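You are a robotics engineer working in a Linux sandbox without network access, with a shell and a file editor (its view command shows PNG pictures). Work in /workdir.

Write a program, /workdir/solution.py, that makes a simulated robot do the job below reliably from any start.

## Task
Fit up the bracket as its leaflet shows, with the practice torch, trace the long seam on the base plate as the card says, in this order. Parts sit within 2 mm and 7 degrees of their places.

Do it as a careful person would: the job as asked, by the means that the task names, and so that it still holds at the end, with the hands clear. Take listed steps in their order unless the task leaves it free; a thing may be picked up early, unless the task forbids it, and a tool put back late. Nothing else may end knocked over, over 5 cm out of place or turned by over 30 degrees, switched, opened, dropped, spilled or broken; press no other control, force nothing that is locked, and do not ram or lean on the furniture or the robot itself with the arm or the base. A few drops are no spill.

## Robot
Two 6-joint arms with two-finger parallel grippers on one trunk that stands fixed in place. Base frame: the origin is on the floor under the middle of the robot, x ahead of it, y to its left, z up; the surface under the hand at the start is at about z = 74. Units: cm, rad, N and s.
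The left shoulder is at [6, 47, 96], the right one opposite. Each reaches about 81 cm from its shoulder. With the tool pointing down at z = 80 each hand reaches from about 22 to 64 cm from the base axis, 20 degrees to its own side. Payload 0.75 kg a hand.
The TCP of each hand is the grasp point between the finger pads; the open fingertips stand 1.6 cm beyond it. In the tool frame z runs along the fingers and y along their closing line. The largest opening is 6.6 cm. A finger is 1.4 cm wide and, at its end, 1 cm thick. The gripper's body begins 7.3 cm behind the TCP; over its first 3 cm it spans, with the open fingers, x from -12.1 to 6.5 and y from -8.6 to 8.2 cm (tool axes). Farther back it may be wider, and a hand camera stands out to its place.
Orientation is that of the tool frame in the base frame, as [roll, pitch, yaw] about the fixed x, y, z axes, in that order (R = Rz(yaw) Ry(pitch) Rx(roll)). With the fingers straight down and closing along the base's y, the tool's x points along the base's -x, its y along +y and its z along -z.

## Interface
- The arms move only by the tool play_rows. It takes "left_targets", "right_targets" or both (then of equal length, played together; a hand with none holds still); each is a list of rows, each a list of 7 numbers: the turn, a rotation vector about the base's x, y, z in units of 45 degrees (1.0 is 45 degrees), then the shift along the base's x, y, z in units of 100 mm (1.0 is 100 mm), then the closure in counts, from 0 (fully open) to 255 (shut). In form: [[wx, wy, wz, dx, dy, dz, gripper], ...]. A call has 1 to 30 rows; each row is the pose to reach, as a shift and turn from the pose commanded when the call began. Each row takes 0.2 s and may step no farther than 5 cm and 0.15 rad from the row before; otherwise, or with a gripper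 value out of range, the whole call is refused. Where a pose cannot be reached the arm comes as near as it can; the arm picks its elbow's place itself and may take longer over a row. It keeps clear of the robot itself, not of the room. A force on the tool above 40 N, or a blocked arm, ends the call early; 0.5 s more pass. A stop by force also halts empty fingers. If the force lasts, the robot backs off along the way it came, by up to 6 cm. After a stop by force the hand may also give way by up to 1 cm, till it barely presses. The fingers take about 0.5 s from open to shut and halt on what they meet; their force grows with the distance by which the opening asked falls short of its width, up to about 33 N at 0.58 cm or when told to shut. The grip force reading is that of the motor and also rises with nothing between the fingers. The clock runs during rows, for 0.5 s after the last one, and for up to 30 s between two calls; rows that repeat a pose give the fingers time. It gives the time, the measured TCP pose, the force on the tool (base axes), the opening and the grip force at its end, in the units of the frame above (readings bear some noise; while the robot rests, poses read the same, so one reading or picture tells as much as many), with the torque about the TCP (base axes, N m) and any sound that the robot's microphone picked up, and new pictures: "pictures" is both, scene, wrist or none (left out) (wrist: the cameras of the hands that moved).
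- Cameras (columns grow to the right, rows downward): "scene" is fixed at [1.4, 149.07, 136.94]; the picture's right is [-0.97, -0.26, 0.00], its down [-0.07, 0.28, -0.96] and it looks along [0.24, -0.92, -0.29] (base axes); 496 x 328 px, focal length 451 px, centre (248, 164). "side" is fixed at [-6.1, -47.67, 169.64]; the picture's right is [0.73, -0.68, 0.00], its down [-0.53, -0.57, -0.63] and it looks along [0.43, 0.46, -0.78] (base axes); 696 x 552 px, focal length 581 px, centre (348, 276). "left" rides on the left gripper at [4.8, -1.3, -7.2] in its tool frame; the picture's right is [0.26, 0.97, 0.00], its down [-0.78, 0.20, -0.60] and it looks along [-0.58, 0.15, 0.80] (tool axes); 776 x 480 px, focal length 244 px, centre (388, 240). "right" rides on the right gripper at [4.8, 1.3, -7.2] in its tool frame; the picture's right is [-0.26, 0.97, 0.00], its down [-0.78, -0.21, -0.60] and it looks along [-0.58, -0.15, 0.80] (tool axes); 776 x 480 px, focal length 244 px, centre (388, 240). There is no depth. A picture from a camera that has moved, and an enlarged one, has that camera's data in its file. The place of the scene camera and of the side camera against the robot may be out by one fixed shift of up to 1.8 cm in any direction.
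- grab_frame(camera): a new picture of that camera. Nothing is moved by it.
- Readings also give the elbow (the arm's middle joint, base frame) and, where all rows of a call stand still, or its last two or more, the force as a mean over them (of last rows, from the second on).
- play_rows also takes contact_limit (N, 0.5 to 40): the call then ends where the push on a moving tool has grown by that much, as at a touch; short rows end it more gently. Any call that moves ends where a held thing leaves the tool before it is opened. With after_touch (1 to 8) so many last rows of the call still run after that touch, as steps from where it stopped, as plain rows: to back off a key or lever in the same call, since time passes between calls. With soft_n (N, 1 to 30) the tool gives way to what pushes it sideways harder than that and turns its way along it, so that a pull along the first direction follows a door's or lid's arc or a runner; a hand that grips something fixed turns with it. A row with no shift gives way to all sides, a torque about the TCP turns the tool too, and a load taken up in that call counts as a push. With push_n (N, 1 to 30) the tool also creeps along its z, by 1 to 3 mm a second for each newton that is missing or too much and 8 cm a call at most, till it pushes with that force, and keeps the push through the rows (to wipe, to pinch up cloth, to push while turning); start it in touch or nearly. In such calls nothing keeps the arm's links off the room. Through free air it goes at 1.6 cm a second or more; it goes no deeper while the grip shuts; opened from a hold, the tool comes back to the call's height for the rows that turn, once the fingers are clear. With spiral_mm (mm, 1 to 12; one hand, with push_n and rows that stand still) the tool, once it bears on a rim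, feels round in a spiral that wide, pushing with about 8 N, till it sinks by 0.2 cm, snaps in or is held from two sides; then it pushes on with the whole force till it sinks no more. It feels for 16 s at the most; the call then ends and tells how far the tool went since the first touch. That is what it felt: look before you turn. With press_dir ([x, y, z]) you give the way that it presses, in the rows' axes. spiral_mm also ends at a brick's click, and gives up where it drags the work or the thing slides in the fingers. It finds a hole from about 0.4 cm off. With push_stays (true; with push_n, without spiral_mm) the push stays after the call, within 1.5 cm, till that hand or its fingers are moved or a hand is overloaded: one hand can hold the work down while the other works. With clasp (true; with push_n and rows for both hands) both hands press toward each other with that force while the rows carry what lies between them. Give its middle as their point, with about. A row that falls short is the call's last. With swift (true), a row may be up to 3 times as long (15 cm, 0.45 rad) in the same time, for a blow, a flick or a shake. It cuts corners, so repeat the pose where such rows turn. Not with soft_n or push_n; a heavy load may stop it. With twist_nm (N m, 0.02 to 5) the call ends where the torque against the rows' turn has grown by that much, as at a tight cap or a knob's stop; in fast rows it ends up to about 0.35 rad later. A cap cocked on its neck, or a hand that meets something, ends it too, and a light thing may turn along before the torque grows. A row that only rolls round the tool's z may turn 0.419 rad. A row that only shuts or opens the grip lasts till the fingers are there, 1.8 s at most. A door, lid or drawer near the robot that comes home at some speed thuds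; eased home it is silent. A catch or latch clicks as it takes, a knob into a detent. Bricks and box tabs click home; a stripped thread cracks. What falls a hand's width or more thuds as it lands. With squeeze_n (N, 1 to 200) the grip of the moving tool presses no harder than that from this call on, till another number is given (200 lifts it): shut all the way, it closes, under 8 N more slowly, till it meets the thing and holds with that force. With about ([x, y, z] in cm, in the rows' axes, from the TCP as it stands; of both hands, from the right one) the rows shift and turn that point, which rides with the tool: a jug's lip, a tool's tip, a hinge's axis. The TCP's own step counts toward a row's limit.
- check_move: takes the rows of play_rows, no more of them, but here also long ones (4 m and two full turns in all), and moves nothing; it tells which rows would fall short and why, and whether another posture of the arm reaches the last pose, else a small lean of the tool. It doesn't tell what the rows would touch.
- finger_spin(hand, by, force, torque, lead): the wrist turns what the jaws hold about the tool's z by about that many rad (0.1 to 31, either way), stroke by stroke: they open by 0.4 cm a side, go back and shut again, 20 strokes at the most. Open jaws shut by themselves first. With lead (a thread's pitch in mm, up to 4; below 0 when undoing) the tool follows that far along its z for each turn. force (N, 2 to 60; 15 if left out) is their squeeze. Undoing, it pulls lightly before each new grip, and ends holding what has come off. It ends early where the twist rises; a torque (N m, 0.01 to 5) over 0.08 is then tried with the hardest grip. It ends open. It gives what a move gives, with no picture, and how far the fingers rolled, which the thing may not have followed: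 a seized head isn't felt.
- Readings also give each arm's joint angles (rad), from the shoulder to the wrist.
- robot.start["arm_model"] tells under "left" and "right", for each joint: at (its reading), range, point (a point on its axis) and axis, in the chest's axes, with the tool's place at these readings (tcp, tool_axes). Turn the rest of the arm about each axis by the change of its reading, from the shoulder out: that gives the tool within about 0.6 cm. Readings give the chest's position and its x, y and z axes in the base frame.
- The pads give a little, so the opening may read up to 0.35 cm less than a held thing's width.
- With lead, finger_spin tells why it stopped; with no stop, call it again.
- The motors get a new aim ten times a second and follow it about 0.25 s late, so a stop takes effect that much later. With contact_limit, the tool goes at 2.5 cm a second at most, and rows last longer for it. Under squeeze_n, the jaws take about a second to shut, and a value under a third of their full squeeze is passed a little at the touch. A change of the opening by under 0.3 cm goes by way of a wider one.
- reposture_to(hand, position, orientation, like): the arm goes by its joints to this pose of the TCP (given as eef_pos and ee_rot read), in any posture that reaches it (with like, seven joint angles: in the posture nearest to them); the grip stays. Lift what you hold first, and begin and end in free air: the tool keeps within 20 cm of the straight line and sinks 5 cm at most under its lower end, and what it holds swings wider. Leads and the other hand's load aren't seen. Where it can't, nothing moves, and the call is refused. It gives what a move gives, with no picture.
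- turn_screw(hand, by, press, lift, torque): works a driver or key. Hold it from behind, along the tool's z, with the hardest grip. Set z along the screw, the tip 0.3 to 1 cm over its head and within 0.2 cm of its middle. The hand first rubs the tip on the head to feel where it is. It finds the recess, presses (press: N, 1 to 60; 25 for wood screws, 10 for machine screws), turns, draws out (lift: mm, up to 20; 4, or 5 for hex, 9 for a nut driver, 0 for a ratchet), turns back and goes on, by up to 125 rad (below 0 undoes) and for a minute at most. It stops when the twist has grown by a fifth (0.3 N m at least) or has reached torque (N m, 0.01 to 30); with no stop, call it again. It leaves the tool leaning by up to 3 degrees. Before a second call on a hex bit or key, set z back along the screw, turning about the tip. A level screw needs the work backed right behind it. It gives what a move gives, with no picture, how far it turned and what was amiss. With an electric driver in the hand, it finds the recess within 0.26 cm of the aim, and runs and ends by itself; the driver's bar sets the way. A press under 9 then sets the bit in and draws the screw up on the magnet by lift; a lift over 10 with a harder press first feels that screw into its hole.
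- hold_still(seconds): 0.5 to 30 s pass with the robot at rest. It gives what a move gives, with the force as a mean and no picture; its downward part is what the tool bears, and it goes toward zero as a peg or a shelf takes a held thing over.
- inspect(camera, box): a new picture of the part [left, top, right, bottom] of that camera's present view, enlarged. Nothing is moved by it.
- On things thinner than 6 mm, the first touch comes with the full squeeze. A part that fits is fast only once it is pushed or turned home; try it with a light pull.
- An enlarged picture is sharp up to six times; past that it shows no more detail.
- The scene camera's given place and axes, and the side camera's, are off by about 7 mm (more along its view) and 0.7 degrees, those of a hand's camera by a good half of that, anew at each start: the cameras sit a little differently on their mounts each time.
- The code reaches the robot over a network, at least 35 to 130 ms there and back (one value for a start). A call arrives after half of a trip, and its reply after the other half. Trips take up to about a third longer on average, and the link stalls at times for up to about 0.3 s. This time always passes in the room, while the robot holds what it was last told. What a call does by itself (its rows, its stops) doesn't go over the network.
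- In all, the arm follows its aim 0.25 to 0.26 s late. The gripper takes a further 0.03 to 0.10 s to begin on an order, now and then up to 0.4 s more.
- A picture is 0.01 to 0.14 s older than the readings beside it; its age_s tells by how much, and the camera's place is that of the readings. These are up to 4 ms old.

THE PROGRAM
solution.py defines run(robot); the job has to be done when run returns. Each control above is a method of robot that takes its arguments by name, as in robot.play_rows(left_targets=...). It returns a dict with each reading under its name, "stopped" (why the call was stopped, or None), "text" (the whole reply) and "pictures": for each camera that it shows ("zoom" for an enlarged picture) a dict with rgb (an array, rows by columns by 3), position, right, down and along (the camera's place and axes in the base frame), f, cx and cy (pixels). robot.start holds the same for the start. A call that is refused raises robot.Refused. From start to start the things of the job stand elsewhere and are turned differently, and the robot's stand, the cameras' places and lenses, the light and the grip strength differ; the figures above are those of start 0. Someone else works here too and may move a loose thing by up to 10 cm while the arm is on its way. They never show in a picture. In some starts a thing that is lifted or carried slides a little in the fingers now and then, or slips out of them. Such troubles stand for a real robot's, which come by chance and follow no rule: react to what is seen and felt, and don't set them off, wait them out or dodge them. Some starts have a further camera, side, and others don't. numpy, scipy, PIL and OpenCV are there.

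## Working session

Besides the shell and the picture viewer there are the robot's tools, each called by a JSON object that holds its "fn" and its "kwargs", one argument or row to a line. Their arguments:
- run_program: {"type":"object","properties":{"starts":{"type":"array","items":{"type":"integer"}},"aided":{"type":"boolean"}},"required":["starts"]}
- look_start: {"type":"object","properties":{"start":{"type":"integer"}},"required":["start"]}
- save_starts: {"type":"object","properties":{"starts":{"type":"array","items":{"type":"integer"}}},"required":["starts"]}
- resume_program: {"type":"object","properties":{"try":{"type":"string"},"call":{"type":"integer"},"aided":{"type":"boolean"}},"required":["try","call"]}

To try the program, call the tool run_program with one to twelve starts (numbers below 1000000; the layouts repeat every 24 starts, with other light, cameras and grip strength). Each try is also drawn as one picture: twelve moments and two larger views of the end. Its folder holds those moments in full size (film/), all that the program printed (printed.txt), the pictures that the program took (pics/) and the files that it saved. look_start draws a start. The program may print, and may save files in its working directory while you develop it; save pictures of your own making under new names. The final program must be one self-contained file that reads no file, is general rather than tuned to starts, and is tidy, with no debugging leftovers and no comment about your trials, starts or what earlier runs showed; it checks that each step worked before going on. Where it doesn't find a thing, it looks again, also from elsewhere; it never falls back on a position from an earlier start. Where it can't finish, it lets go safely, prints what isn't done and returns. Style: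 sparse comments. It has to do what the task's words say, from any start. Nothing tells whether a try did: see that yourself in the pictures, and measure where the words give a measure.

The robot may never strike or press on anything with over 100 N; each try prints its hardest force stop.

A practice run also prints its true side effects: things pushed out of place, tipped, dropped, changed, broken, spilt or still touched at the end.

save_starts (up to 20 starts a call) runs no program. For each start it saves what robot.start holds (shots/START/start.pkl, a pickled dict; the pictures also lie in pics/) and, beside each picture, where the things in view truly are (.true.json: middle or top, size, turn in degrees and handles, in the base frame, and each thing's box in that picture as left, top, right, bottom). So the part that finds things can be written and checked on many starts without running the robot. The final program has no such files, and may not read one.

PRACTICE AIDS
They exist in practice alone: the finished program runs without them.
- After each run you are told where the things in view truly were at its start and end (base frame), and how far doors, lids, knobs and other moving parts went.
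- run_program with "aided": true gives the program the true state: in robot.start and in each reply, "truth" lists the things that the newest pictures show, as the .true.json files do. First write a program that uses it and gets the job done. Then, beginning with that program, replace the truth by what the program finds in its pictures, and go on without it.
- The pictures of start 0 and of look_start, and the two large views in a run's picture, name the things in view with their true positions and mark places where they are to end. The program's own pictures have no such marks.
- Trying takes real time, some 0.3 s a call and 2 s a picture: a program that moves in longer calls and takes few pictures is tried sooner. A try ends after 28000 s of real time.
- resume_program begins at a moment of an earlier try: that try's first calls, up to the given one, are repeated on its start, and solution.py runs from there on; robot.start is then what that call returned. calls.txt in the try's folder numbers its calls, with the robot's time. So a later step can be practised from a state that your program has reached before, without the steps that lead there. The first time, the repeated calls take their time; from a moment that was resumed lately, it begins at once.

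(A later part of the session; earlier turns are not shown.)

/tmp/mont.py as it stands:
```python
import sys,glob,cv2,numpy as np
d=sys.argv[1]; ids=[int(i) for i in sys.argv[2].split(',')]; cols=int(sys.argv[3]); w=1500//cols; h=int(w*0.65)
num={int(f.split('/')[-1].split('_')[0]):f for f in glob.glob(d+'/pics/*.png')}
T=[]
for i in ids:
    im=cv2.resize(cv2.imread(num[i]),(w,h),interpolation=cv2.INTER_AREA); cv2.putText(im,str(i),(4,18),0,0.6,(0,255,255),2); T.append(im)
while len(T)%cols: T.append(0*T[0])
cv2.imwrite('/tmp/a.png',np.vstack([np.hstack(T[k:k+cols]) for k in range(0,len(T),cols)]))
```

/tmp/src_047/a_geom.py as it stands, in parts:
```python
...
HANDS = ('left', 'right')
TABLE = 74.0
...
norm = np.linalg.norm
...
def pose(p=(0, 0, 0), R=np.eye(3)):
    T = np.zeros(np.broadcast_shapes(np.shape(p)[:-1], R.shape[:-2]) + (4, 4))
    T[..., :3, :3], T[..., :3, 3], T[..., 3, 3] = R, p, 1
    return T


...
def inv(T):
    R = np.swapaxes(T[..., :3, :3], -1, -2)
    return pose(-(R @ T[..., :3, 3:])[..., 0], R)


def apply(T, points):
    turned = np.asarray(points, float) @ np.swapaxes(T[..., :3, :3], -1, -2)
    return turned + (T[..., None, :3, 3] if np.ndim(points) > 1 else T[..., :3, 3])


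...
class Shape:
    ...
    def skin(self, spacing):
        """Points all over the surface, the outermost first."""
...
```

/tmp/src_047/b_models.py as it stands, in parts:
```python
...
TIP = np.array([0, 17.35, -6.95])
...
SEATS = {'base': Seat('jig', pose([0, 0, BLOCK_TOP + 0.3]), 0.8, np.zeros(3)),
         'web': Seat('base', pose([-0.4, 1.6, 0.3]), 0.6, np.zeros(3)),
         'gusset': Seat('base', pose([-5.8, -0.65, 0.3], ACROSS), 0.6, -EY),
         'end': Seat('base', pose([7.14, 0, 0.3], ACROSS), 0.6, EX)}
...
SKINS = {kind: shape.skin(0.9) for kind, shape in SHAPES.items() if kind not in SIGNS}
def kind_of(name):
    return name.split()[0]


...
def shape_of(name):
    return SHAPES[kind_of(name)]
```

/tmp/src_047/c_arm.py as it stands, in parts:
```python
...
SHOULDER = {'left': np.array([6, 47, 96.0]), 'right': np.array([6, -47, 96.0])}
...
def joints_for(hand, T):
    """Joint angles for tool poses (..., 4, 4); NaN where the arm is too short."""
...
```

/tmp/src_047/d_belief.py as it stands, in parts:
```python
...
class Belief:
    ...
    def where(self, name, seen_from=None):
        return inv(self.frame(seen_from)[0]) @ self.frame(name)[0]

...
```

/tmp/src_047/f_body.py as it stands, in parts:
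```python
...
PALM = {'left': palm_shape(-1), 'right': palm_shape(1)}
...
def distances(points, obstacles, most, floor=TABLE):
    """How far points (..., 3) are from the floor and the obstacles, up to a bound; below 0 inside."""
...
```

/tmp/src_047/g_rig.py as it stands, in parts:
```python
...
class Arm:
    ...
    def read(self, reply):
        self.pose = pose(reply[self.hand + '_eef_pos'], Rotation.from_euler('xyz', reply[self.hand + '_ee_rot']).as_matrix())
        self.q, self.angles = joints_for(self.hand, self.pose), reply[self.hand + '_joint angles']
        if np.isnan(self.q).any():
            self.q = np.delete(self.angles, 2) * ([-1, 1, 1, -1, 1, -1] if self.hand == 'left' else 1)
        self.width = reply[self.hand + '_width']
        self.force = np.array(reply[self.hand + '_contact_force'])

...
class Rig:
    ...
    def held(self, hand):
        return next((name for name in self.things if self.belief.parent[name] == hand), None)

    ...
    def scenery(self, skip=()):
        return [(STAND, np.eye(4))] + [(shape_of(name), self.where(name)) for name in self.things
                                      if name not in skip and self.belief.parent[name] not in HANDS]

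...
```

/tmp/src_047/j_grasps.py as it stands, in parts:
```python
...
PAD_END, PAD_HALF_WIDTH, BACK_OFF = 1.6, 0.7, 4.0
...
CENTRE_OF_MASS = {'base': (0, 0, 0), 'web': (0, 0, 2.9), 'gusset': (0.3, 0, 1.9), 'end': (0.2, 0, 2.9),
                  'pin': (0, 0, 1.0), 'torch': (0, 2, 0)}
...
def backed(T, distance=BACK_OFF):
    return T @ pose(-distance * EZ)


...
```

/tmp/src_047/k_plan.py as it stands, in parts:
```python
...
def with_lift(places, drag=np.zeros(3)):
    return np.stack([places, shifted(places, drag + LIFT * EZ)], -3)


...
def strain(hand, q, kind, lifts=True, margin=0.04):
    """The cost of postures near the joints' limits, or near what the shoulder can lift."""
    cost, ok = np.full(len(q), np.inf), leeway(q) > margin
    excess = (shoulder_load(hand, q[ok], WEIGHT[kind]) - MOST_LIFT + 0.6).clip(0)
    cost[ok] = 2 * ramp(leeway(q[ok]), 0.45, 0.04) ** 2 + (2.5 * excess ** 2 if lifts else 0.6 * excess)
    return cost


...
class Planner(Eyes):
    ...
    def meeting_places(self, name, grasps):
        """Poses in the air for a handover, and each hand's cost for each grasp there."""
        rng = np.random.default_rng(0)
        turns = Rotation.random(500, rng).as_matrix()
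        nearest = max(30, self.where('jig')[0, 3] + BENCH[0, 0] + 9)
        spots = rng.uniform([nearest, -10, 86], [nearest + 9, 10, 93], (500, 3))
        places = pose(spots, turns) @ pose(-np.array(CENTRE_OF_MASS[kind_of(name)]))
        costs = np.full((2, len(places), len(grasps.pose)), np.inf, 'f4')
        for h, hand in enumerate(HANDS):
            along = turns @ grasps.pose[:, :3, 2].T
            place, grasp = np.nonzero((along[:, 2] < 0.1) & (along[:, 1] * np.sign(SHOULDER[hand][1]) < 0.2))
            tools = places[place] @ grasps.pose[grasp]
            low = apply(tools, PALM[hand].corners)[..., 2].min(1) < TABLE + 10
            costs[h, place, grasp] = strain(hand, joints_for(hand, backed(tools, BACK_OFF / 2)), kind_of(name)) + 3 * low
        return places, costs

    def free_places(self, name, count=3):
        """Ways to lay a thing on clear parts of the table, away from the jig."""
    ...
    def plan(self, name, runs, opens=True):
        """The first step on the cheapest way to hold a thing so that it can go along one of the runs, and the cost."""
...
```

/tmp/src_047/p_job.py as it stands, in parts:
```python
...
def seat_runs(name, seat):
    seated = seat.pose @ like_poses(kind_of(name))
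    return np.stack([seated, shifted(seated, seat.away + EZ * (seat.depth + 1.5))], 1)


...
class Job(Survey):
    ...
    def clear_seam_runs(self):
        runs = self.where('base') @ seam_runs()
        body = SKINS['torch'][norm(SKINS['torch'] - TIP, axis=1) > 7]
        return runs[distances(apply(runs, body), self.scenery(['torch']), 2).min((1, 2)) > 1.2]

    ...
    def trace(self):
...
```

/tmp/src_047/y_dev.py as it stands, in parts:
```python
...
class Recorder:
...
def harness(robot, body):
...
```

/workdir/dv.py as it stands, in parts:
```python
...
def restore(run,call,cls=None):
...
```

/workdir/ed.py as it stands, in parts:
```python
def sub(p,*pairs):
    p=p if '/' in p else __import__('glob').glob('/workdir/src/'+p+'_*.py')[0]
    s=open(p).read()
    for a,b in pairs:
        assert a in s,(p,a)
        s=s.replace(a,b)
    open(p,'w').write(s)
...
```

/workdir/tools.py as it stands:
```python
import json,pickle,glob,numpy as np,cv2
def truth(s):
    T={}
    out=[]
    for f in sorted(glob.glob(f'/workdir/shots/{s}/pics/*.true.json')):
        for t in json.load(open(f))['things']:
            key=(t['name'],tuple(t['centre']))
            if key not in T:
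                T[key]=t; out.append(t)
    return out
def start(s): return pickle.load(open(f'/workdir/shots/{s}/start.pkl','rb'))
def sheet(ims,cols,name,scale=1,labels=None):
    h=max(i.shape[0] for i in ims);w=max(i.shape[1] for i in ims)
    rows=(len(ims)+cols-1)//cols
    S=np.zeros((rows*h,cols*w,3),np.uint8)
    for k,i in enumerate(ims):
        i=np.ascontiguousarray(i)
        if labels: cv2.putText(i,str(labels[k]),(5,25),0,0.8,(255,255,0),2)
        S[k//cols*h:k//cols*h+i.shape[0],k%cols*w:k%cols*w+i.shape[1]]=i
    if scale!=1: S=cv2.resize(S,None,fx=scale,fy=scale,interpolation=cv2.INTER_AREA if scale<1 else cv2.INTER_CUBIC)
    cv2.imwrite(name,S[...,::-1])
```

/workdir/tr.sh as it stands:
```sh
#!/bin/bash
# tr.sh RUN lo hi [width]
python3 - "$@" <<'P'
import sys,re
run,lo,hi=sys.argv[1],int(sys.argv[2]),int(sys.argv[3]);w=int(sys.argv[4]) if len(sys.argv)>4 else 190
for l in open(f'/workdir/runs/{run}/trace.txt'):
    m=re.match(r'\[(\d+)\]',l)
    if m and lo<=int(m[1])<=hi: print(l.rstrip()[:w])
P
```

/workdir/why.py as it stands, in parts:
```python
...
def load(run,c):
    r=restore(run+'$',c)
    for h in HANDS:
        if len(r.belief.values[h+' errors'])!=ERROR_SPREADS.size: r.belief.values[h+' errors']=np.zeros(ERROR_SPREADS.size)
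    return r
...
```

```bash
cd /workdir && cat src/c_arm.py | sed -n 1,124p | grep -v "^$" | tail -75
```

```text
def spin(axis, angles):
    R = np.zeros(np.shape(angles) + (3, 3))
    i, j = (axis + 1) % 3, (axis + 2) % 3
    R[..., axis, axis] = 1
    R[..., i, i] = R[..., j, j] = np.cos(angles)
    R[..., j, i] = np.sin(angles)
    R[..., i, j] = -np.sin(angles)
    return R
def chain(hand, q):
    """For joint angles (..., 6): the tool's pose, and each joint's place and axis."""
    q = np.asarray(q, float)
    R, p = np.eye(3), np.broadcast_to(SHOULDER[hand], q.shape[:-1] + (3,))
    places, axes = [], []
    for j, axis in enumerate(AXES):
        R = R @ spin(axis, q[..., j])
        places.append(p)
        axes.append(R[..., axis])
        p = p + R @ LINKS[j]
    return pose(p, R), np.stack(places, -2), np.stack(axes, -2)
def tool_at(hand, q):
    return chain(hand, q)[0]
def joints_for(hand, T):
    """Joint angles for tool poses (..., 4, 4); NaN where the arm is too short."""
    upper, fore, crook = norm(LINKS[1]), 30.0, np.arctan2(LINKS[1, 0], LINKS[1, 2])
    w = T[..., :3, 3] - T[..., :3, 2] * LINKS[4:, 2].sum() - SHOULDER[hand]
    cos = ((w ** 2).sum(-1) - upper ** 2 - fore ** 2) / (2 * upper * fore)
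    bend = np.arccos(np.where(abs(cos) <= 1, cos, np.nan))
    waist = np.arctan2(w[..., 1], w[..., 0])
    lean = np.arctan2(norm(w[..., :2], axis=-1), w[..., 2]) - np.arctan2(fore * np.sin(bend), upper + fore * cos)
    M = np.swapaxes(spin(2, waist) @ spin(1, lean + bend), -1, -2) @ T[..., :3, :3]
    return np.stack([waist, lean - crook, bend + crook, np.arctan2(M[..., 1, 2], M[..., 0, 2]),
                     np.arccos(np.clip(M[..., 2, 2], -1, 1)), np.arctan2(M[..., 2, 1], -M[..., 2, 0])], -1)
def leeway(q):
    """How far the joints stay from their limits and from the stretched postures; below 0 out of reach."""
    return np.nan_to_num(np.minimum(q - LOW, HIGH - q).min(-1), nan=-1)
def gravity(T, places, axes):
    """The torque (N m) that the arm's weight puts on each joint."""
    centres = np.concatenate([(places[..., 1:, :] + places[..., :-1, :]) / 2, apply(T, [[-1.2, 0, -9.5]])], -2)
    beyond = np.triu(np.ones((6, 6))) * MASSES
    moments = beyond @ centres - beyond.sum(1)[:, None] * places
    return (axes * np.cross(moments, -0.0981 * EZ)).sum(-1)
def tool_error(hand, q, errors):
    """The twist from the tool as read to the true tool, for error parameters (..., 24) of unit spread."""
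    T, places, axes = chain(hand, q)
    offset, give, stand, mount = np.moveaxis(errors.reshape(errors.shape[:-1] + (4, 6)) * ERROR_SPREADS, -2, 0)
    slip = offset + give * (gravity(T, places, axes) - [0, 7, 3.3, 0, 0, 0])
    turn = (slip[..., None] * axes).sum(-2) + stand[..., :3]
    shift = (slip[..., None] * np.cross(axes, T[..., None, :3, 3] - places)).sum(-2) + stand[..., 3:]
    own = np.stack([turn, shift], -2) @ T[..., :3, :3]
    return own.reshape(own.shape[:-2] + (6,)) + mount
def burdens(hand, q, weight):
    """The torques of the arm's own weight, and of a weight in its hand."""
    T, places, axes = chain(hand, q)
    return gravity(T, places, axes), weight / 100 * (axes * np.cross(EZ, T[..., None, :3, 3] - places)).sum(-1)
def shoulder_load(hand, q, weight):
    return sum(burdens(hand, q, weight))[..., 1]
def joint_lag(hand, q, way, weight):
    """How far the command leads a joint that comes to rest after turning that way."""
    own, load = burdens(hand, q, weight)
    return way * (FRICTION + FRICTION_PER_LOAD * abs(own + load)) - SAG * own - SAG_PER_LOAD * load
def jacobian(hand, q, point):
    """How the joints turn the tool and shift that point of it."""
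    T, places, axes = chain(hand, q)
    return np.c_[axes, np.cross(axes, apply(T, point) - places)].T
def sparing(hand, start, path, weight, point):
    """The path, with the tool pitching about a point instead wherever the shoulder would have to lift too much."""
    path, before, angles = path.copy(), start[1], np.linspace(-0.4, 0.4, 321)
    for q in path:
        if q[1] < before and shoulder_load(hand, q, weight) > MOST_LIFT + 0.3:
            T, _, axes = chain(hand, q)
            options = joints_for(hand, T @ pose(point) @ spun(axes[1] @ T[:3, :3], angles) @ pose(-point))
            cost = abs(options - q).max(1) + 40 * (before - options[:, 1]).clip(0)
            q[:] = options[np.where(leeway(options) > -0.1, cost, np.inf).argmin()] if leeway(q) > -0.1 else q
        before = q[1]
    return path
```

```bash
cd /workdir && for r in 045_start153 041_start129; do n=$(grep -n "STEP seam" runs/$r/trace.txt | head -1 | sed 's/.*\[\([0-9]*\)\].*/\1/'); echo == $r $n; bash tr.sh $r $((n+28)) $((n+100)) | grep -v " see \|grip\|hunt" | cut -c1-150 | head -34; done; grep -n "MOST_LIFT =\|MOST_LIFT,\|^WEIGHT" src/*.py | head
```

```text
== 045_start153 383
[411] settle left left 0.067
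[416] slide right miss [ 0.13 -0.01 -0.15] F[ 0.8  0.  -0.7]
[418] plan torch 1.8 finish left w3.6 cinf z[ 0.26  0.97 -0.  ] p[-1.1  -2.16  0.  ] (2.9s)
[420] travel right [ 33.59 -41.7  110.29] tilt 20 q[ 0.25 -0.45  1.9   0.    1.35  0.  ]
[422] travel left [ 38.61 -11.13  94.74] tilt 41 q[-1.14  0.7   1.04  0.45  0.79 -1.09]
[424] watch right dist 27 (1.3s)
[429] tip [-2.92 -2.37  3.88]
[430] slide left miss [ 0.    0.11 -0.09] F[-1.5  2.4 -5.1]
[433] tip [-4.28 -0.28  1.55]
[434] slide left miss [ 0.1  -0.04  0.23] F[-0.4  0.3 -4.4]
[437] tip [-4.51  0.71  1.19]
[439] settle left left 0.058
[440] slide left miss [ 0.06 -0.02  0.01] F[-0.5 -0.1 -3.1]
[444] settle left left 0.067
[447] tip [-4.86  1.19  0.44]
[452] tip [-1.86  1.05  0.5 ]
[457] tip [1.59 1.26 0.44]
[462] tip [5.08 1.15 0.42]
[466] tip [6.31 1.1  0.44]
[467] slide left miss [-0.01  0.03  0.06] F[-1.4  0.4 -3.5]
[467] misses [0.22 0.36 0.16 0.24 0.29]
[470] plan torch 2.8 pass right w3.0 c0.8 z[ 0. -0. -1.] p[ 0.    2.   -0.15] (4.3s)
[473] travel left [38.58 -0.96 92.95] tilt 41 q[-0.89  0.43  1.63 -0.43  0.49 -0.85]
[475] travel right [40.32 -6.42 92.15] tilt 49 q[0.62 0.55 1.47 1.   1.04 1.03]
[478] slide right miss [ 0.01 -0.05 -0.02] F[-0.6 -0.4 -1. ]
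[480] settle right left 0.049
[481] slide right miss [-0.03 -0.05  0.03] F[-2.  -0.4 -0.1]
[481] settle right left 0.055
== 041_start129 400
[430] slide right miss [ 0.15 -0.07 -0.13] F[ 1.2  1.2 -0.3]
[432] plan torch 1.7 finish left w3.6 cinf z[ 0.25  0.97 -0.  ] p[-1.19 -2.27  0.  ] (3.1s)
[434] travel right [ 33.67 -41.09 110.03] tilt 20 q[ 0.25 -0.45  1.9   0.    1.35  0.  ]
[436] travel left [ 38.33 -10.47  94.49] tilt 40 q[-1.14  0.7   1.04  0.46  0.79 -1.1 ] (1.9s)
[437] watch right dist 21 (1.3s)
[442] tip [-3.06 -2.53  3.29]
[443] slide left miss [0.05 0.03 0.11] F[ 1.8 -3.7 -2.6]
[446] tip [-4.09 -0.23  1.74]
[447] slide left miss [ 0.13  0.13 -0.06] F[-0.8  2.2 -4.4]
[450] tip [-4.85  0.59  0.82]
[456] settle left left 0.156
[457] slide left miss [ 0.09 -0.07  0.09] F[ 1.6 -1.4 -3.6]
[458] settle left left 0.058
[461] tip [-4.85  1.13  0.44]
[466] tip [-1.8   0.94  0.44]
[471] tip [1.43 1.31 0.43]
[476] tip [5.01 1.18 0.42]
[480] tip [6.25 0.99 0.43]
[481] slide left miss [-0.06  0.02 -0.1 ] F[ 1.5 -1.  -3.8]
[481] misses [0.26 0.43 0.13 0.21 0.39]
[484] plan torch 2.8 pass right w3.0 c0.8 z[ 0.   -0.26 -0.97] p[0.   2.02 0.06] (5.0s)
[485] travel left [40.59 12.37 91.23] tilt 56 q[-0.42  0.47  1.74 -1.13  1.11  1.33]
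[489] travel right [36.39  7.07 90.45] tilt 64 q[ 1.25  0.7   1.43 -1.51  0.67 -2.24]
[492] slide right miss [-0.03  0.08  0.08] F[-0.4  0.8 -1. ]
[494] settle right left 0.070
[495] slide right miss [ 0.02 -0.11 -0.15] F[-0.4 -2.  -0.3]
[496] settle right left 0.097
src/b_models.py:129:WEIGHT = {'base': 5.9, 'web': 3.4, 'gusset': 0.55, 'end': 1.2, 'pin': 0.2, 'torch': 3.4}
src/c_arm.py:15:MOST_LIFT = 10.8
```

```bash
cd /workdir && cat dv.py | head -50; cat > /tmp/q1.py <<'E'
import sys,json,glob; sys.path.insert(0,'/workdir')
from dv import *
import pickle
d='/workdir/runs/048_start177/pics/'
def cam(n):
    j=json.load(open(glob.glob(d+f'{n:03d}_*.json')[0])); return pose(j['position'],np.array([j['right'],j['down'],j['along']]).T)
st=json.load(open(d+'000_left.json'))
print(st)
for n in (904,909,913,929,934,940,945,949,1049,1057,1065):
    T=cam(n); print(n,T[:3,3])
E
python3 /tmp/q1.py
```

```text
import glob,os
from tools import *
np.set_printoptions(precision=2,suppress=True,linewidth=170)
def source(upto='z'): return ''.join(open(f).read() for f in sorted(glob.glob('/workdir/src/[a-w]_*.py')) if os.path.basename(f)[0]<=upto)
for _f in sorted(glob.glob('/workdir/src/[a-w]_*.py')): exec(compile(open(_f).read(),_f,'exec'))
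def draw(picture,items,blockers=[],im=None):
    im=picture.rgb.copy() if im is None else im
    for shape,T,col in items:
        m=edges_in_view(picture,shape,T,[b for b in blockers if b[1] is not T],1500)
        for u in picture.pixels(apply(T,m[:,:3])): cv2.circle(im,tuple(int(round(a*16)) for a in u),10,col,-1,cv2.LINE_AA,4)
    return im
def readT(r,h): return pose(r[h+'_eef_pos'],Rotation.from_euler('xyz',r[h+'_ee_rot']).as_matrix())
def readq(r,h): return joints_for(h,readT(r,h))
class Fake: Refused=RuntimeError
def restore(run,call,cls=None):
    d=glob.glob(f'/workdir/runs/{run}*'.replace('$*',''))[0];L=pickle.load(open(d+'/log.pkl','rb'));S=pickle.load(open(d+'/states.pkl','rb'))
    f=Fake();f.start=dict(L[0][2]);f.start['pictures']={k:{**v,'rgb':cv2.imdecode(v['rgb'],1)} for k,v in f.start['pictures'].items()}
    r=(cls or globals().get('Job') or Hands)(f);s=S[max(k for k in S if k<=call)]
    r.belief.__dict__.update(s['belief']);r.belief.P=r.belief.P.astype(float);r.things=s['things']
    for h in HANDS: r.arms[h].__dict__.update(s['arms'][h])
    r.__dict__.update(s.get('rest',{}));r.placed={n:Seat(*v) for n,v in r.placed.items()}
    r.log=L
    return r
def logged_picture(r,call):
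    n,kw,rep=r.log[call];v=list(rep['pictures'].values())[0]
    return Picture(kw['camera'],{**v,'rgb':cv2.imdecode(v['rgb'],1)})
{'position': [31.82, 18.84, 107.77], 'right': [-0.2562, 0.9665, 0.009], 'down': [0.7795, 0.2011, 0.5933], 'along': [0.5718, 0.159, -0.8049], 'f': 244.0, 'cx': 388.0, 'cy': 240.0, 'age_s': 0.026}
904 [30.8  -7.31 97.85]
909 [33.04 -6.13 96.49]
913 [33.88 -6.02 95.32]
929 [34.33 -5.65 95.47]
934 [35.37 -3.03 94.2 ]
940 [37.54 -0.44 92.35]
945 [40.68  1.24 89.67]
949 [42.06  1.61 88.58]
1049 [41.98  1.69 88.47]
1057 [31.47 -6.93 97.23]
1065 [34.98 -4.05 98.72]
```

```bash
cd /workdir && cat >> /tmp/q1.py <<'E'
tip=np.array([55.1,-10.4,80.1])
for n in (1065,1069,1080): print('tip at',n,apply(cam(n)@inv(cam(1057)),tip))
print(norm(TIP-CENTRE_OF_MASS['torch']),{k:norm(SKINS[k]-CENTRE_OF_MASS[k],axis=1).max() for k in CENTRE_OF_MASS})
E
python3 /tmp/q1.py | tail -4; python3 /tmp/mont.py runs/048_start177 1065,1066,1068,1069 2
```

```text
tip at 1065 [ 41.13 -12.57  71.27]
tip at 1069 [ 41.13 -12.55  71.27]
tip at 1080 [41.2  -9.33 73.52]
16.85007418381296 {'base': np.float64(11.379806676741042), 'web': np.float64(7.842990501078017), 'gusset': np.float64(3.6093628246547897), 'end': np.float64(4.417295552710956), 'pin': np.float64(2.8779332864693026), 'torch': np.float64(16.71092399081666)}
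```

View /tmp/a.png

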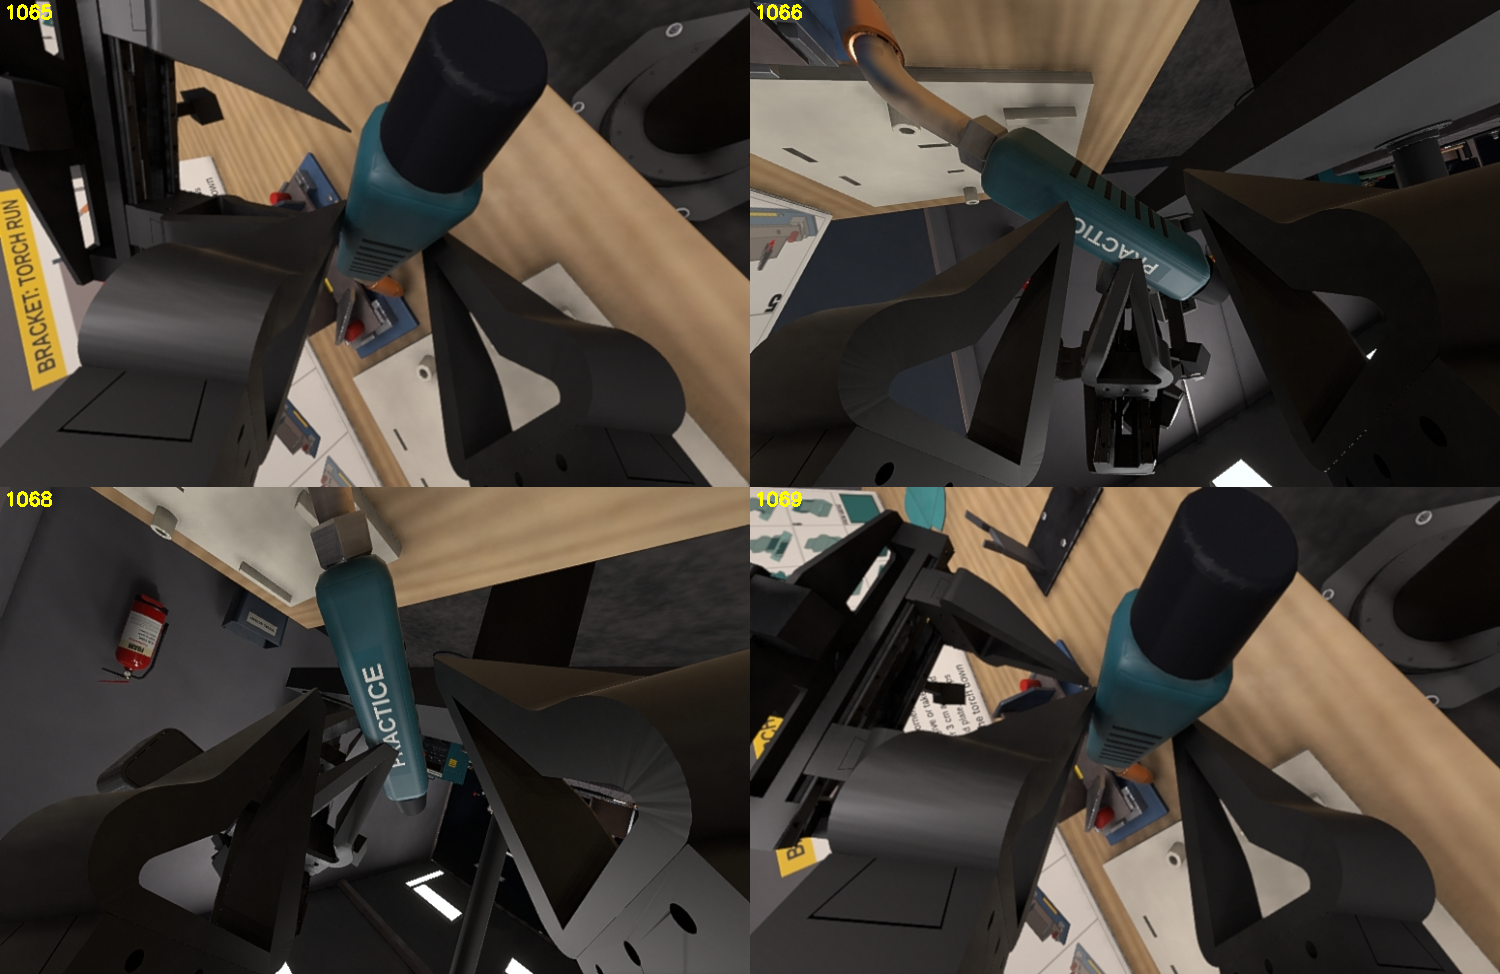

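```bash
cd /workdir && cat > /tmp/q2.py <<'E'
import sys,re; sys.path.insert(0,'/workdir')
from dv import *
import dv
dv.note=lambda *a:None
for run in sys.argv[1:]:
    r=restore(run+'$',10**6); S=pickle.load(open(f'/workdir/runs/{run}/states.pkl','rb')); out=[]; plan=''
    for l in open(f'/workdir/runs/{run}/trace.txt'):
        m=re.match(r'\[(\d+)\] plan (.*?) [\d.inf]+ (\w+)',l)
        if m: plan=m[2]+':'+m[3]
        m=re.match(r'\[(\d+)\] travel (\w+)',l)
        if not m: continue
        c,h=int(m[1]),m[2]
        ks=[k for k in S if k>=c]
        if not ks: continue
        s=S[min(ks)]
        r.belief.__dict__.update(s['belief']);r.belief.P=r.belief.P.astype(float);r.things=s['things']
        for g in HANDS: r.arms[g].__dict__.update(s['arms'][g])
        room=r.room(h,r.arms[h].q[None],r.skin(h),r.scenery(),3)[0]
        if room<(1.2 if 'pass' in plan else 0.2): out.append(f'{c}{h[0]} {plan} held={r.held(h)} {room:.1f}')
    print(run,out,flush=True)
E
R=($(ls runs | grep -E "^04[67]")); (timeout 200 python3 /tmp/q2.py ${R[@]:0:10} > /tmp/o1 2>&1 &  timeout 200 python3 /tmp/q2.py ${R[@]:10:10} > /tmp/o2 2>&1; wait); cat /tmp/o1 /tmp/o2 | cut -c1-260; grep -n -A16 "^def distances" src/*.py | cut -c1-150
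```

```text
046_start147 []
046_start150 []
046_start152 []
046_start155 ['360r end:finish held=end 0.1']
046_start156 []
046_start157 ['361r end:finish held=end 0.1', '438r torch:finish held=torch -0.1']
046_start158 []
046_start159 ['464r end:finish held=end 0.1']
047_start161 []
047_start163 ['507l torch:pass held=None 1.1']
047_start164 ['455r end:finish held=end 0.1']
047_start165 ['416r end:finish held=end 0.1']
047_start166 []
047_start167 ['421r end:finish held=end 0.1']
047_start168 ['385r end:finish held=end 0.1']
047_start169 ['465r end:finish held=end 0.2']
047_start170 ['378l end:pass held=end 0.7']
047_start171 ['298r end:finish held=end 0.1']
047_start172 []
047_start173 ['396r end:finish held=end 0.1']
src/f_body.py:41:def distances(points, obstacles, most, floor=TABLE):
src/f_body.py-42-    """How far points (..., 3) are from the floor and the obstacles, up to a bound; below 0 inside."""
src/f_body.py-43-    flat = points.reshape(-1, 3).astype('f4')
src/f_body.py-44-    result = np.minimum(flat[:, 2] - floor, most)
src/f_body.py-45-    for shape, T in obstacles:
src/f_body.py-46-        corners = apply(T, shape.corners)
src/f_body.py-47-        low, high = corners.min(0) - most, corners.max(0) + most
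src/f_body.py-48-        near = np.flatnonzero(flat[:, 2] < high[2])
src/f_body.py-49-        near = near[((flat[near] > low) & (flat[near] < high)).all(1)]
src/f_body.py-50-        if len(near):
src/f_body.py-51-            local = apply(inv(T), flat[near]).T
src/f_body.py-52-            result[near] = np.min([result[near]] + [(p[:, :3] @ local + p[:, 3:]).max(0) for p in shape.planes], 0)
src/f_body.py-53-    return result.reshape(points.shape[:-1])
```

```bash
cd /workdir && cat > /tmp/q3.py <<'E'
import sys,re; sys.path.insert(0,'/workdir')
from dv import *
import dv
dv.note=lambda *a:None
for run,c,h in (('046_start155',360,'right'),('046_start157',438,'right'),('047_start170',378,'left'),('047_start163',507,'left'),('047_start173',396,'right')):
    S=pickle.load(open(f'/workdir/runs/{run}/states.pkl','rb')); k=min(k for k in S if k>=c)
    r=restore(run+'$',k); q=r.arms[h].q[None]
    print(run,c,k,'none',r.room(h,q,r.skin(h),[],3),{n:round(float(r.room(h,q,r.skin(h),[(shape_of(n),r.where(n))],3)[0]),1) for n in r.things if r.belief.parent[n] not in HANDS},q)
E
python3 /tmp/q3.py | cut -c1-330
```

```text
046_start155 360 360 none [3.] {'jig': 2.8, 'card': 3.0, 'leaflet': 3.0, 'board': 3.0, 'rest': 3.0, 'base': 2.6, 'web': 0.9, 'gusset': 3.0, 'pin 0': 3.0, 'pin 1': 0.1, 'torch': 3.0} [[ 0.09  0.62  1.62  0.97  1.06 -1.98]]
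046_start157 438 438 none [2.86] {'jig': 2.2, 'card': 2.9, 'leaflet': 2.9, 'board': 2.9, 'rest': -0.1, 'web': 2.9, 'end': 2.7, 'base': 2.7, 'pin 0': 2.9, 'pin 1': 2.9, 'gusset': 2.9} [[ 0.65  0.59  1.61 -0.26  1.09  2.34]]
047_start170 378 379 none [3.] {'jig': 3.0, 'card': 3.0, 'leaflet': 3.0, 'board': 3.0, 'rest': 3.0, 'base': 3.0, 'web': 3.0, 'gusset': 3.0, 'torch': 3.0, 'pin 0': 3.0, 'pin 1': 3.0} [[-1.27  0.58  1.7   1.76  0.81  0.92]]
047_start163 507 509 none [3.] {'jig': 3.0, 'card': 3.0, 'leaflet': 3.0, 'board': 3.0, 'rest': 3.0, 'web': 3.0, 'end': 3.0, 'gusset': 3.0, 'pin 0': 3.0, 'base': 3.0, 'pin 1': 3.0} [[-1.41  0.65  1.53  1.4   1.32  0.58]]
047_start173 396 396 none [3.] {'jig': 2.7, 'card': 3.0, 'leaflet': 3.0, 'board': 3.0, 'rest': 2.4, 'web': 1.0, 'gusset': 3.0, 'base': 2.5, 'pin 0': 0.1, 'pin 1': 3.0, 'torch': 3.0} [[ 0.14  0.7   1.65  1.25  1.08 -2.2 ]]
```

```bash
cd /workdir && cat > /tmp/e1.py <<'E'
import sys; sys.path.insert(0,'/workdir')
from ed import *
sub('k',('''        """Poses in the air for a handover, and each hand's cost for each grasp there."""
        rng = np.random.default_rng(0)
''','''        """Poses in free air for a handover, and each hand's cost for each grasp there."""
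        kind, obstacles, rng = kind_of(name), self.scenery([name]), np.random.default_rng(0)
'''),
('''        places = pose(spots, turns) @ pose(-np.array(CENTRE_OF_MASS[kind_of(name)]))
''','''        places = pose(spots, turns) @ pose(-np.array(CENTRE_OF_MASS[kind]))
        for _ in range(8):
            near = distances(apply(places, SKINS[kind][::len(SKINS[kind]) // 60 + 1]), obstacles, 5).min(1) < 4
            places[near, 2, 3] += 2
'''),
('''            place, grasp = np.nonzero((along[:, 2] < 0.1) & (along[:, 1] * np.sign(SHOULDER[hand][1]) < 0.2))
''','''            place, grasp = np.nonzero((along[:, 2] < 0.1) & (along[:, 1] * np.sign(SHOULDER[hand][1]) < 0.2) & ~near[:, None])
'''),
('''            low = apply(tools, PALM[hand].corners)[..., 2].min(1) < TABLE + 10
            costs[h, place, grasp] = strain(hand, joints_for(hand, backed(tools, BACK_OFF / 2)), kind_of(name)) + 3 * low
''','''            palms = apply(tools, PALM[hand].corners)
            low, cost = palms[..., 2].min(1) < TABLE + 10, strain(hand, joints_for(hand, backed(tools, BACK_OFF / 2)), kind)
            cost[low] += np.where(distances(palms[low], obstacles, 4).min(1) > 3, 3, np.inf)
            costs[h, place, grasp] = cost
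'''))
E
python3 /tmp/e1.py && cat > /tmp/q4.py <<'E'
import sys,re,time; sys.path.insert(0,'/workdir')
from dv import *
import dv
dv.note=lambda *a:None
src=open('/tmp/src_047/k_plan.py').read(); ns=dict(vars(dv)); exec(src,ns); old=ns['Planner'].meeting_places; new=Planner.meeting_places
for run in sys.argv[1:]:
    seen=set(); step=None; seam=False
    for l in open(f'/workdir/runs/{run}/trace.txt'):
        if 'misses' in l: seam=True
        m=re.match(r'\[(\d+)\] plan (.*?) ([\d.]+) pass',l)
        if not m or (m[2],seam) in seen or m[2].startswith('pin'): continue
        name=m[2]; seen.add((name,seam)); r=restore(run+'$',int(m[1])); out=[]
        if r.belief.parent[name] not in HANDS: continue
        runs,opens=((with_lift(r.free_places('torch')),True) if seam else (r.clear_seam_runs(),False)) if name=='torch' else (r.where(SEATS[name].parent)@seat_runs(name,SEATS[name]),True)
        for f in (old,new):
            Planner.meeting_places=f; t=time.time(); s,c=r.plan(name,runs,opens)
            room=distances(apply(s.run[0],SKINS[name]),r.scenery([name]),9).min()
            out.append(f'{s.action} {c:.2f} room {room:.1f} z {apply(s.run[0],CENTRE_OF_MASS[name])[2]:.0f} {time.time()-t:.1f}s')
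        print(run,m[1],name,m[3],out,flush=True)
E
(timeout 250 python3 /tmp/q4.py 045_start153 047_start163 046_start147 047_start169 > /tmp/o1 2>&1 & timeout 250 python3 /tmp/q4.py 047_start164 046_start159 047_start168 047_start161 047_start167 > /tmp/o2 2>&1; wait); cat /tmp/o1 /tmp/o2 | cut -c1-200
```

```text
045_start153 63 base 7.0 ['pass 7.03 room 9.0 z 91 1.7s', 'pass 7.03 room 9.0 z 91 2.8s']
045_start153 210 web 4.5 ['pass 4.45 room 8.1 z 89 1.2s', 'pass 4.45 room 8.1 z 89 2.7s']
045_start153 274 gusset 3.9 ['pass 3.94 room 8.0 z 87 2.5s', 'pass 3.94 room 8.0 z 87 4.4s']
045_start153 337 end 4.0 ['pass 4.01 room 9.0 z 91 2.6s', 'pass 4.01 room 9.0 z 91 4.5s']
045_start153 395 torch 6.2 ['pass 6.23 room 2.4 z 88 4.4s', 'pass 6.23 room 4.4 z 90 5.6s']
045_start153 470 torch 2.8 ['pass 2.80 room -2.5 z 87 5.3s', 'pass 2.78 room 4.4 z 95 6.0s']
047_start163 345 gusset 3.8 ['pass 3.82 room 8.9 z 88 1.9s', 'pass 3.82 room 8.9 z 88 4.4s']
047_start163 404 end 4.0 ['pass 4.01 room 8.0 z 88 2.0s', 'pass 4.01 room 8.0 z 88 4.2s']
047_start163 498 torch 3.4 ['pass 3.41 room 6.1 z 92 5.6s', 'pass 3.41 room 6.1 z 92 6.2s']
046_start147 268 end 3.4 ['pass 3.38 room 8.0 z 89 1.9s', 'pass 3.38 room 8.0 z 89 4.2s']
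046_start147 371 torch 3.6 ['pass 3.61 room 3.4 z 91 6.2s', 'pass 3.61 room 3.4 z 91 7.1s']
047_start169 64 base 5.8 ['pass 5.75 room 9.0 z 91 1.4s', 'pass 5.75 room 9.0 z 91 2.4s']
047_start169 270 web 3.6 ['pass 3.63 room 8.1 z 89 0.9s', 'pass 3.63 room 8.1 z 89 2.4s']
047_start169 338 gusset 4.9 ['pass 4.91 room 9.0 z 91 1.8s', 'pass 4.91 room 9.0 z 91 4.0s']
047_start164 89 base 5.6 ['pass 5.61 room 9.0 z 93 1.7s', 'pass 5.61 room 9.0 z 93 2.8s']
046_start159 80 base 15.4 ['pass 15.35 room 9.0 z 92 7.1s', 'pass 15.35 room 9.0 z 92 9.4s']
046_start159 438 end 3.7 ['pass 3.70 room 8.2 z 89 2.4s', 'pass 3.70 room 8.2 z 89 4.4s']
047_start168 262 web 4.3 ['pass 4.30 room 8.5 z 90 1.3s', 'pass 4.30 room 8.5 z 90 2.6s']
047_start168 319 gusset 3.6 ['pass 3.62 room 7.9 z 88 3.0s', 'pass 3.62 room 7.9 z 88 4.5s']
047_start161 62 base 4.6 ['pass 4.60 room 7.1 z 89 1.2s', 'pass 4.60 room 7.1 z 89 2.8s']
047_start161 305 gusset 3.6 ['pass 3.61 room 6.6 z 89 2.3s', 'pass 3.61 room 6.6 z 89 4.8s']
047_start167 84 base 4.5 ['pass 4.53 room 7.9 z 89 1.5s', 'pass 4.53 room 7.9 z 89 3.1s']
047_start167 281 web 3.9 ['pass 3.89 room 3.5 z 88 1.0s', 'pass 3.89 room 3.5 z 88 2.7s']
047_start167 357 gusset 3.6 ['pass 3.57 room 7.2 z 88 1.5s', 'pass 3.57 room 7.2 z 88 3.9s']
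```

```bash
cd /workdir && cat > /tmp/e1.py <<'E'
import sys; sys.path.insert(0,'/workdir')
from ed import *
sub('k',('''            palms = apply(tools, PALM[hand].corners)
            low, cost = palms[..., 2].min(1) < TABLE + 10, strain(hand, joints_for(hand, backed(tools, BACK_OFF / 2)), kind)
''','''            palms, cost = apply(tools, PALM[hand].corners), strain(hand, joints_for(hand, backed(tools, BACK_OFF / 2)), kind)
            low = np.isfinite(cost) & (palms[..., 2].min(1) < TABLE + 10)
'''))
E
python3 /tmp/e1.py && timeout 100 python3 /tmp/q4.py 045_start153 | cut -c1-200; cat > ex/e10.py <<'E'
_call=Recorder.__getattr__
def capped(self,name):
    if len(self.log)>1000: raise RuntimeError('call cap')
    return _call(self,name)
Recorder.__getattr__=capped
_run=run
def run(robot): harness(robot,_run)
E
sed -n '/^def harness/,$p' src/y_dev.py; python3 mk.py ex/e10.py
```

```text
045_start153 63 base 7.0 ['pass 7.03 room 9.0 z 91 1.8s', 'pass 7.03 room 9.0 z 91 2.0s']
045_start153 210 web 4.5 ['pass 4.45 room 8.1 z 89 1.3s', 'pass 4.45 room 8.1 z 89 1.7s']
045_start153 274 gusset 3.9 ['pass 3.94 room 8.0 z 87 2.4s', 'pass 3.94 room 8.0 z 87 3.0s']
045_start153 337 end 4.0 ['pass 4.01 room 9.0 z 91 2.5s', 'pass 4.01 room 9.0 z 91 3.0s']
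045_start153 395 torch 6.2 ['pass 6.23 room 2.4 z 88 4.7s', 'pass 6.23 room 4.4 z 90 4.7s']
045_start153 470 torch 2.8 ['pass 2.80 room -2.5 z 87 5.1s', 'pass 2.78 room 4.4 z 95 5.8s']
def harness(robot, body):
    global REC
    REC = Recorder(robot)
    t = time.process_time()
    try:
        body(REC)
    except Exception:
        note(traceback.format_exc()); print(traceback.format_exc()[-150:])
    note('cpu', round(time.process_time() - t))
    open('trace.txt', 'w').write('\n'.join(TRACE) + '\n')
    pickle.dump(REC.log, open('log.pkl', 'wb'))
    pickle.dump(STATES, open('states.pkl', 'wb'))


JIGS = [(51,-17),(55,-20),(53,-9),(46,-3),(51,-22),(53,-16),(51.5,-19.2),(52,-13),(50,-16),(57,-17),(51.9,-19),(49,-19),(54,-21),(51,-19),(57,-4),(50,-9),(57,-24),(47,-15),(56,6),(52,-13),(58,-21),(47,-18),(51.5,-19),(52,-20)]


def traced(cls, name, describe):
    inner = getattr(cls, name)
    def outer(self, *a, **k):
        t = time.process_time()
        result = inner(self, *a, **k)
        note(name, describe(self, result, *a, **k), f'({time.process_time() - t:.1f}s)' if time.process_time() - t > 1 else '')
        return result
    setattr(cls, name, outer)


def tilt_of(T): return round(np.degrees(np.arccos(-T[2, 2])))
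traced(Planner, 'plan', lambda s, r, n, *a: f'{n} {r[1]:.1f} {r[0].action} {r[0].hand} w{r[0].grasp.width:.1f} c{r[0].grasp.cost:.1f} z{r[0].grasp.pose[:3, 2]} p{r[0].grasp.pose[:3, 3]}')
traced(Rig, 'travel', lambda s, r, h, q: f'{h} {s.where(h)[:3, 3]} tilt {tilt_of(s.where(h))} q{q}')
traced(Eyes, 'hunt', lambda s, r, f, *b: f'{f} {r and np.array(r)} {s.belief.local[f][:3, 2]}')
traced(Rig, 'settle', lambda s, r, h, *a, **k: f'{h} left {r:.3f}')
traced(Rig, 'grip', lambda s, r, h, o, **k: f'{h} {o:.1f} -> {r} F{s.arms[h].force}')
traced(Rig, 'slide', lambda s, r, h, T, *a, **k: f'{h} miss {s.where(h)[:3, 3] - T[:3, 3]} F{s.arms[h].force} ')
traced(Hands, 'watch', lambda s, r, h, p, *a, **k: f"{h} dist {norm(s.where(h + ' camera')[:3, 3] - p.mean(0)):.0f}")


_play = Rig.play
def play(self, hand, path, *a, **k):
    q, b = self.arms[hand].q, self.arms[hand].bias
    r = _play(self, hand, path, *a, **k)
    if 0: note('  play', hand, 'want', ((path[-1] - q) * 1e3).round(1), 'got', ((self.arms[hand].q - q) * 1e3).round(1), 'bias', (b * 1e3).round(1))
    return r
Rig.play = play
def resumed(robot, run, call):
    import glob
    d = glob.glob(f'/workdir/runs/{run}')[0]; L = pickle.load(open(d + '/log.pkl', 'rb')); S = pickle.load(open(d + '/states.pkl', 'rb'))
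    robot.start = dict(L[0][2]); robot.start['pictures'] = {k: {**v, 'rgb': cv2.imdecode(v['rgb'], 1)} for k, v in robot.start['pictures'].items()}
    robot.log[:] = L[:call + 1]
    r = Job(robot); s = S[call]
    r.belief.__dict__.update(s['belief']); r.belief.P = r.belief.P.astype(float); r.things = s['things']
    for h in HANDS: r.arms[h].__dict__.update(s['arms'][h])
    r.__dict__.update(s.get('rest', {}))
    r.placed = {n: Seat(*v) for n, v in r.placed.items()}
    return r


STATES = {}
_take = Rig.take_readings
def snapshot(rig):
    import copy
    STATES[len(REC.log) - 1] = copy.deepcopy(dict(belief={**rig.belief.__dict__, 'P': rig.belief.P.astype('f4')}, arms={h: a.__dict__ for h, a in rig.arms.items()}, things=rig.things, rest={k: {n: tuple(s) for n, s in v.items()} if k == 'placed' else v for k, v in rig.__dict__.items() if k not in ('robot', 'belief', 'arms', 'where', 'lenses', 'things', 'rng', 'mishaps')}))
def snapped(cls, name):
    inner = getattr(cls, name)
    def outer(self, *a, **k):
        snapshot(self)
        return inner(self, *a, **k)
    setattr(cls, name, outer)
snapped(Planner, 'plan'); snapped(Rig, 'route'); snapped(Eyes, 'observe')
2752 lines
```

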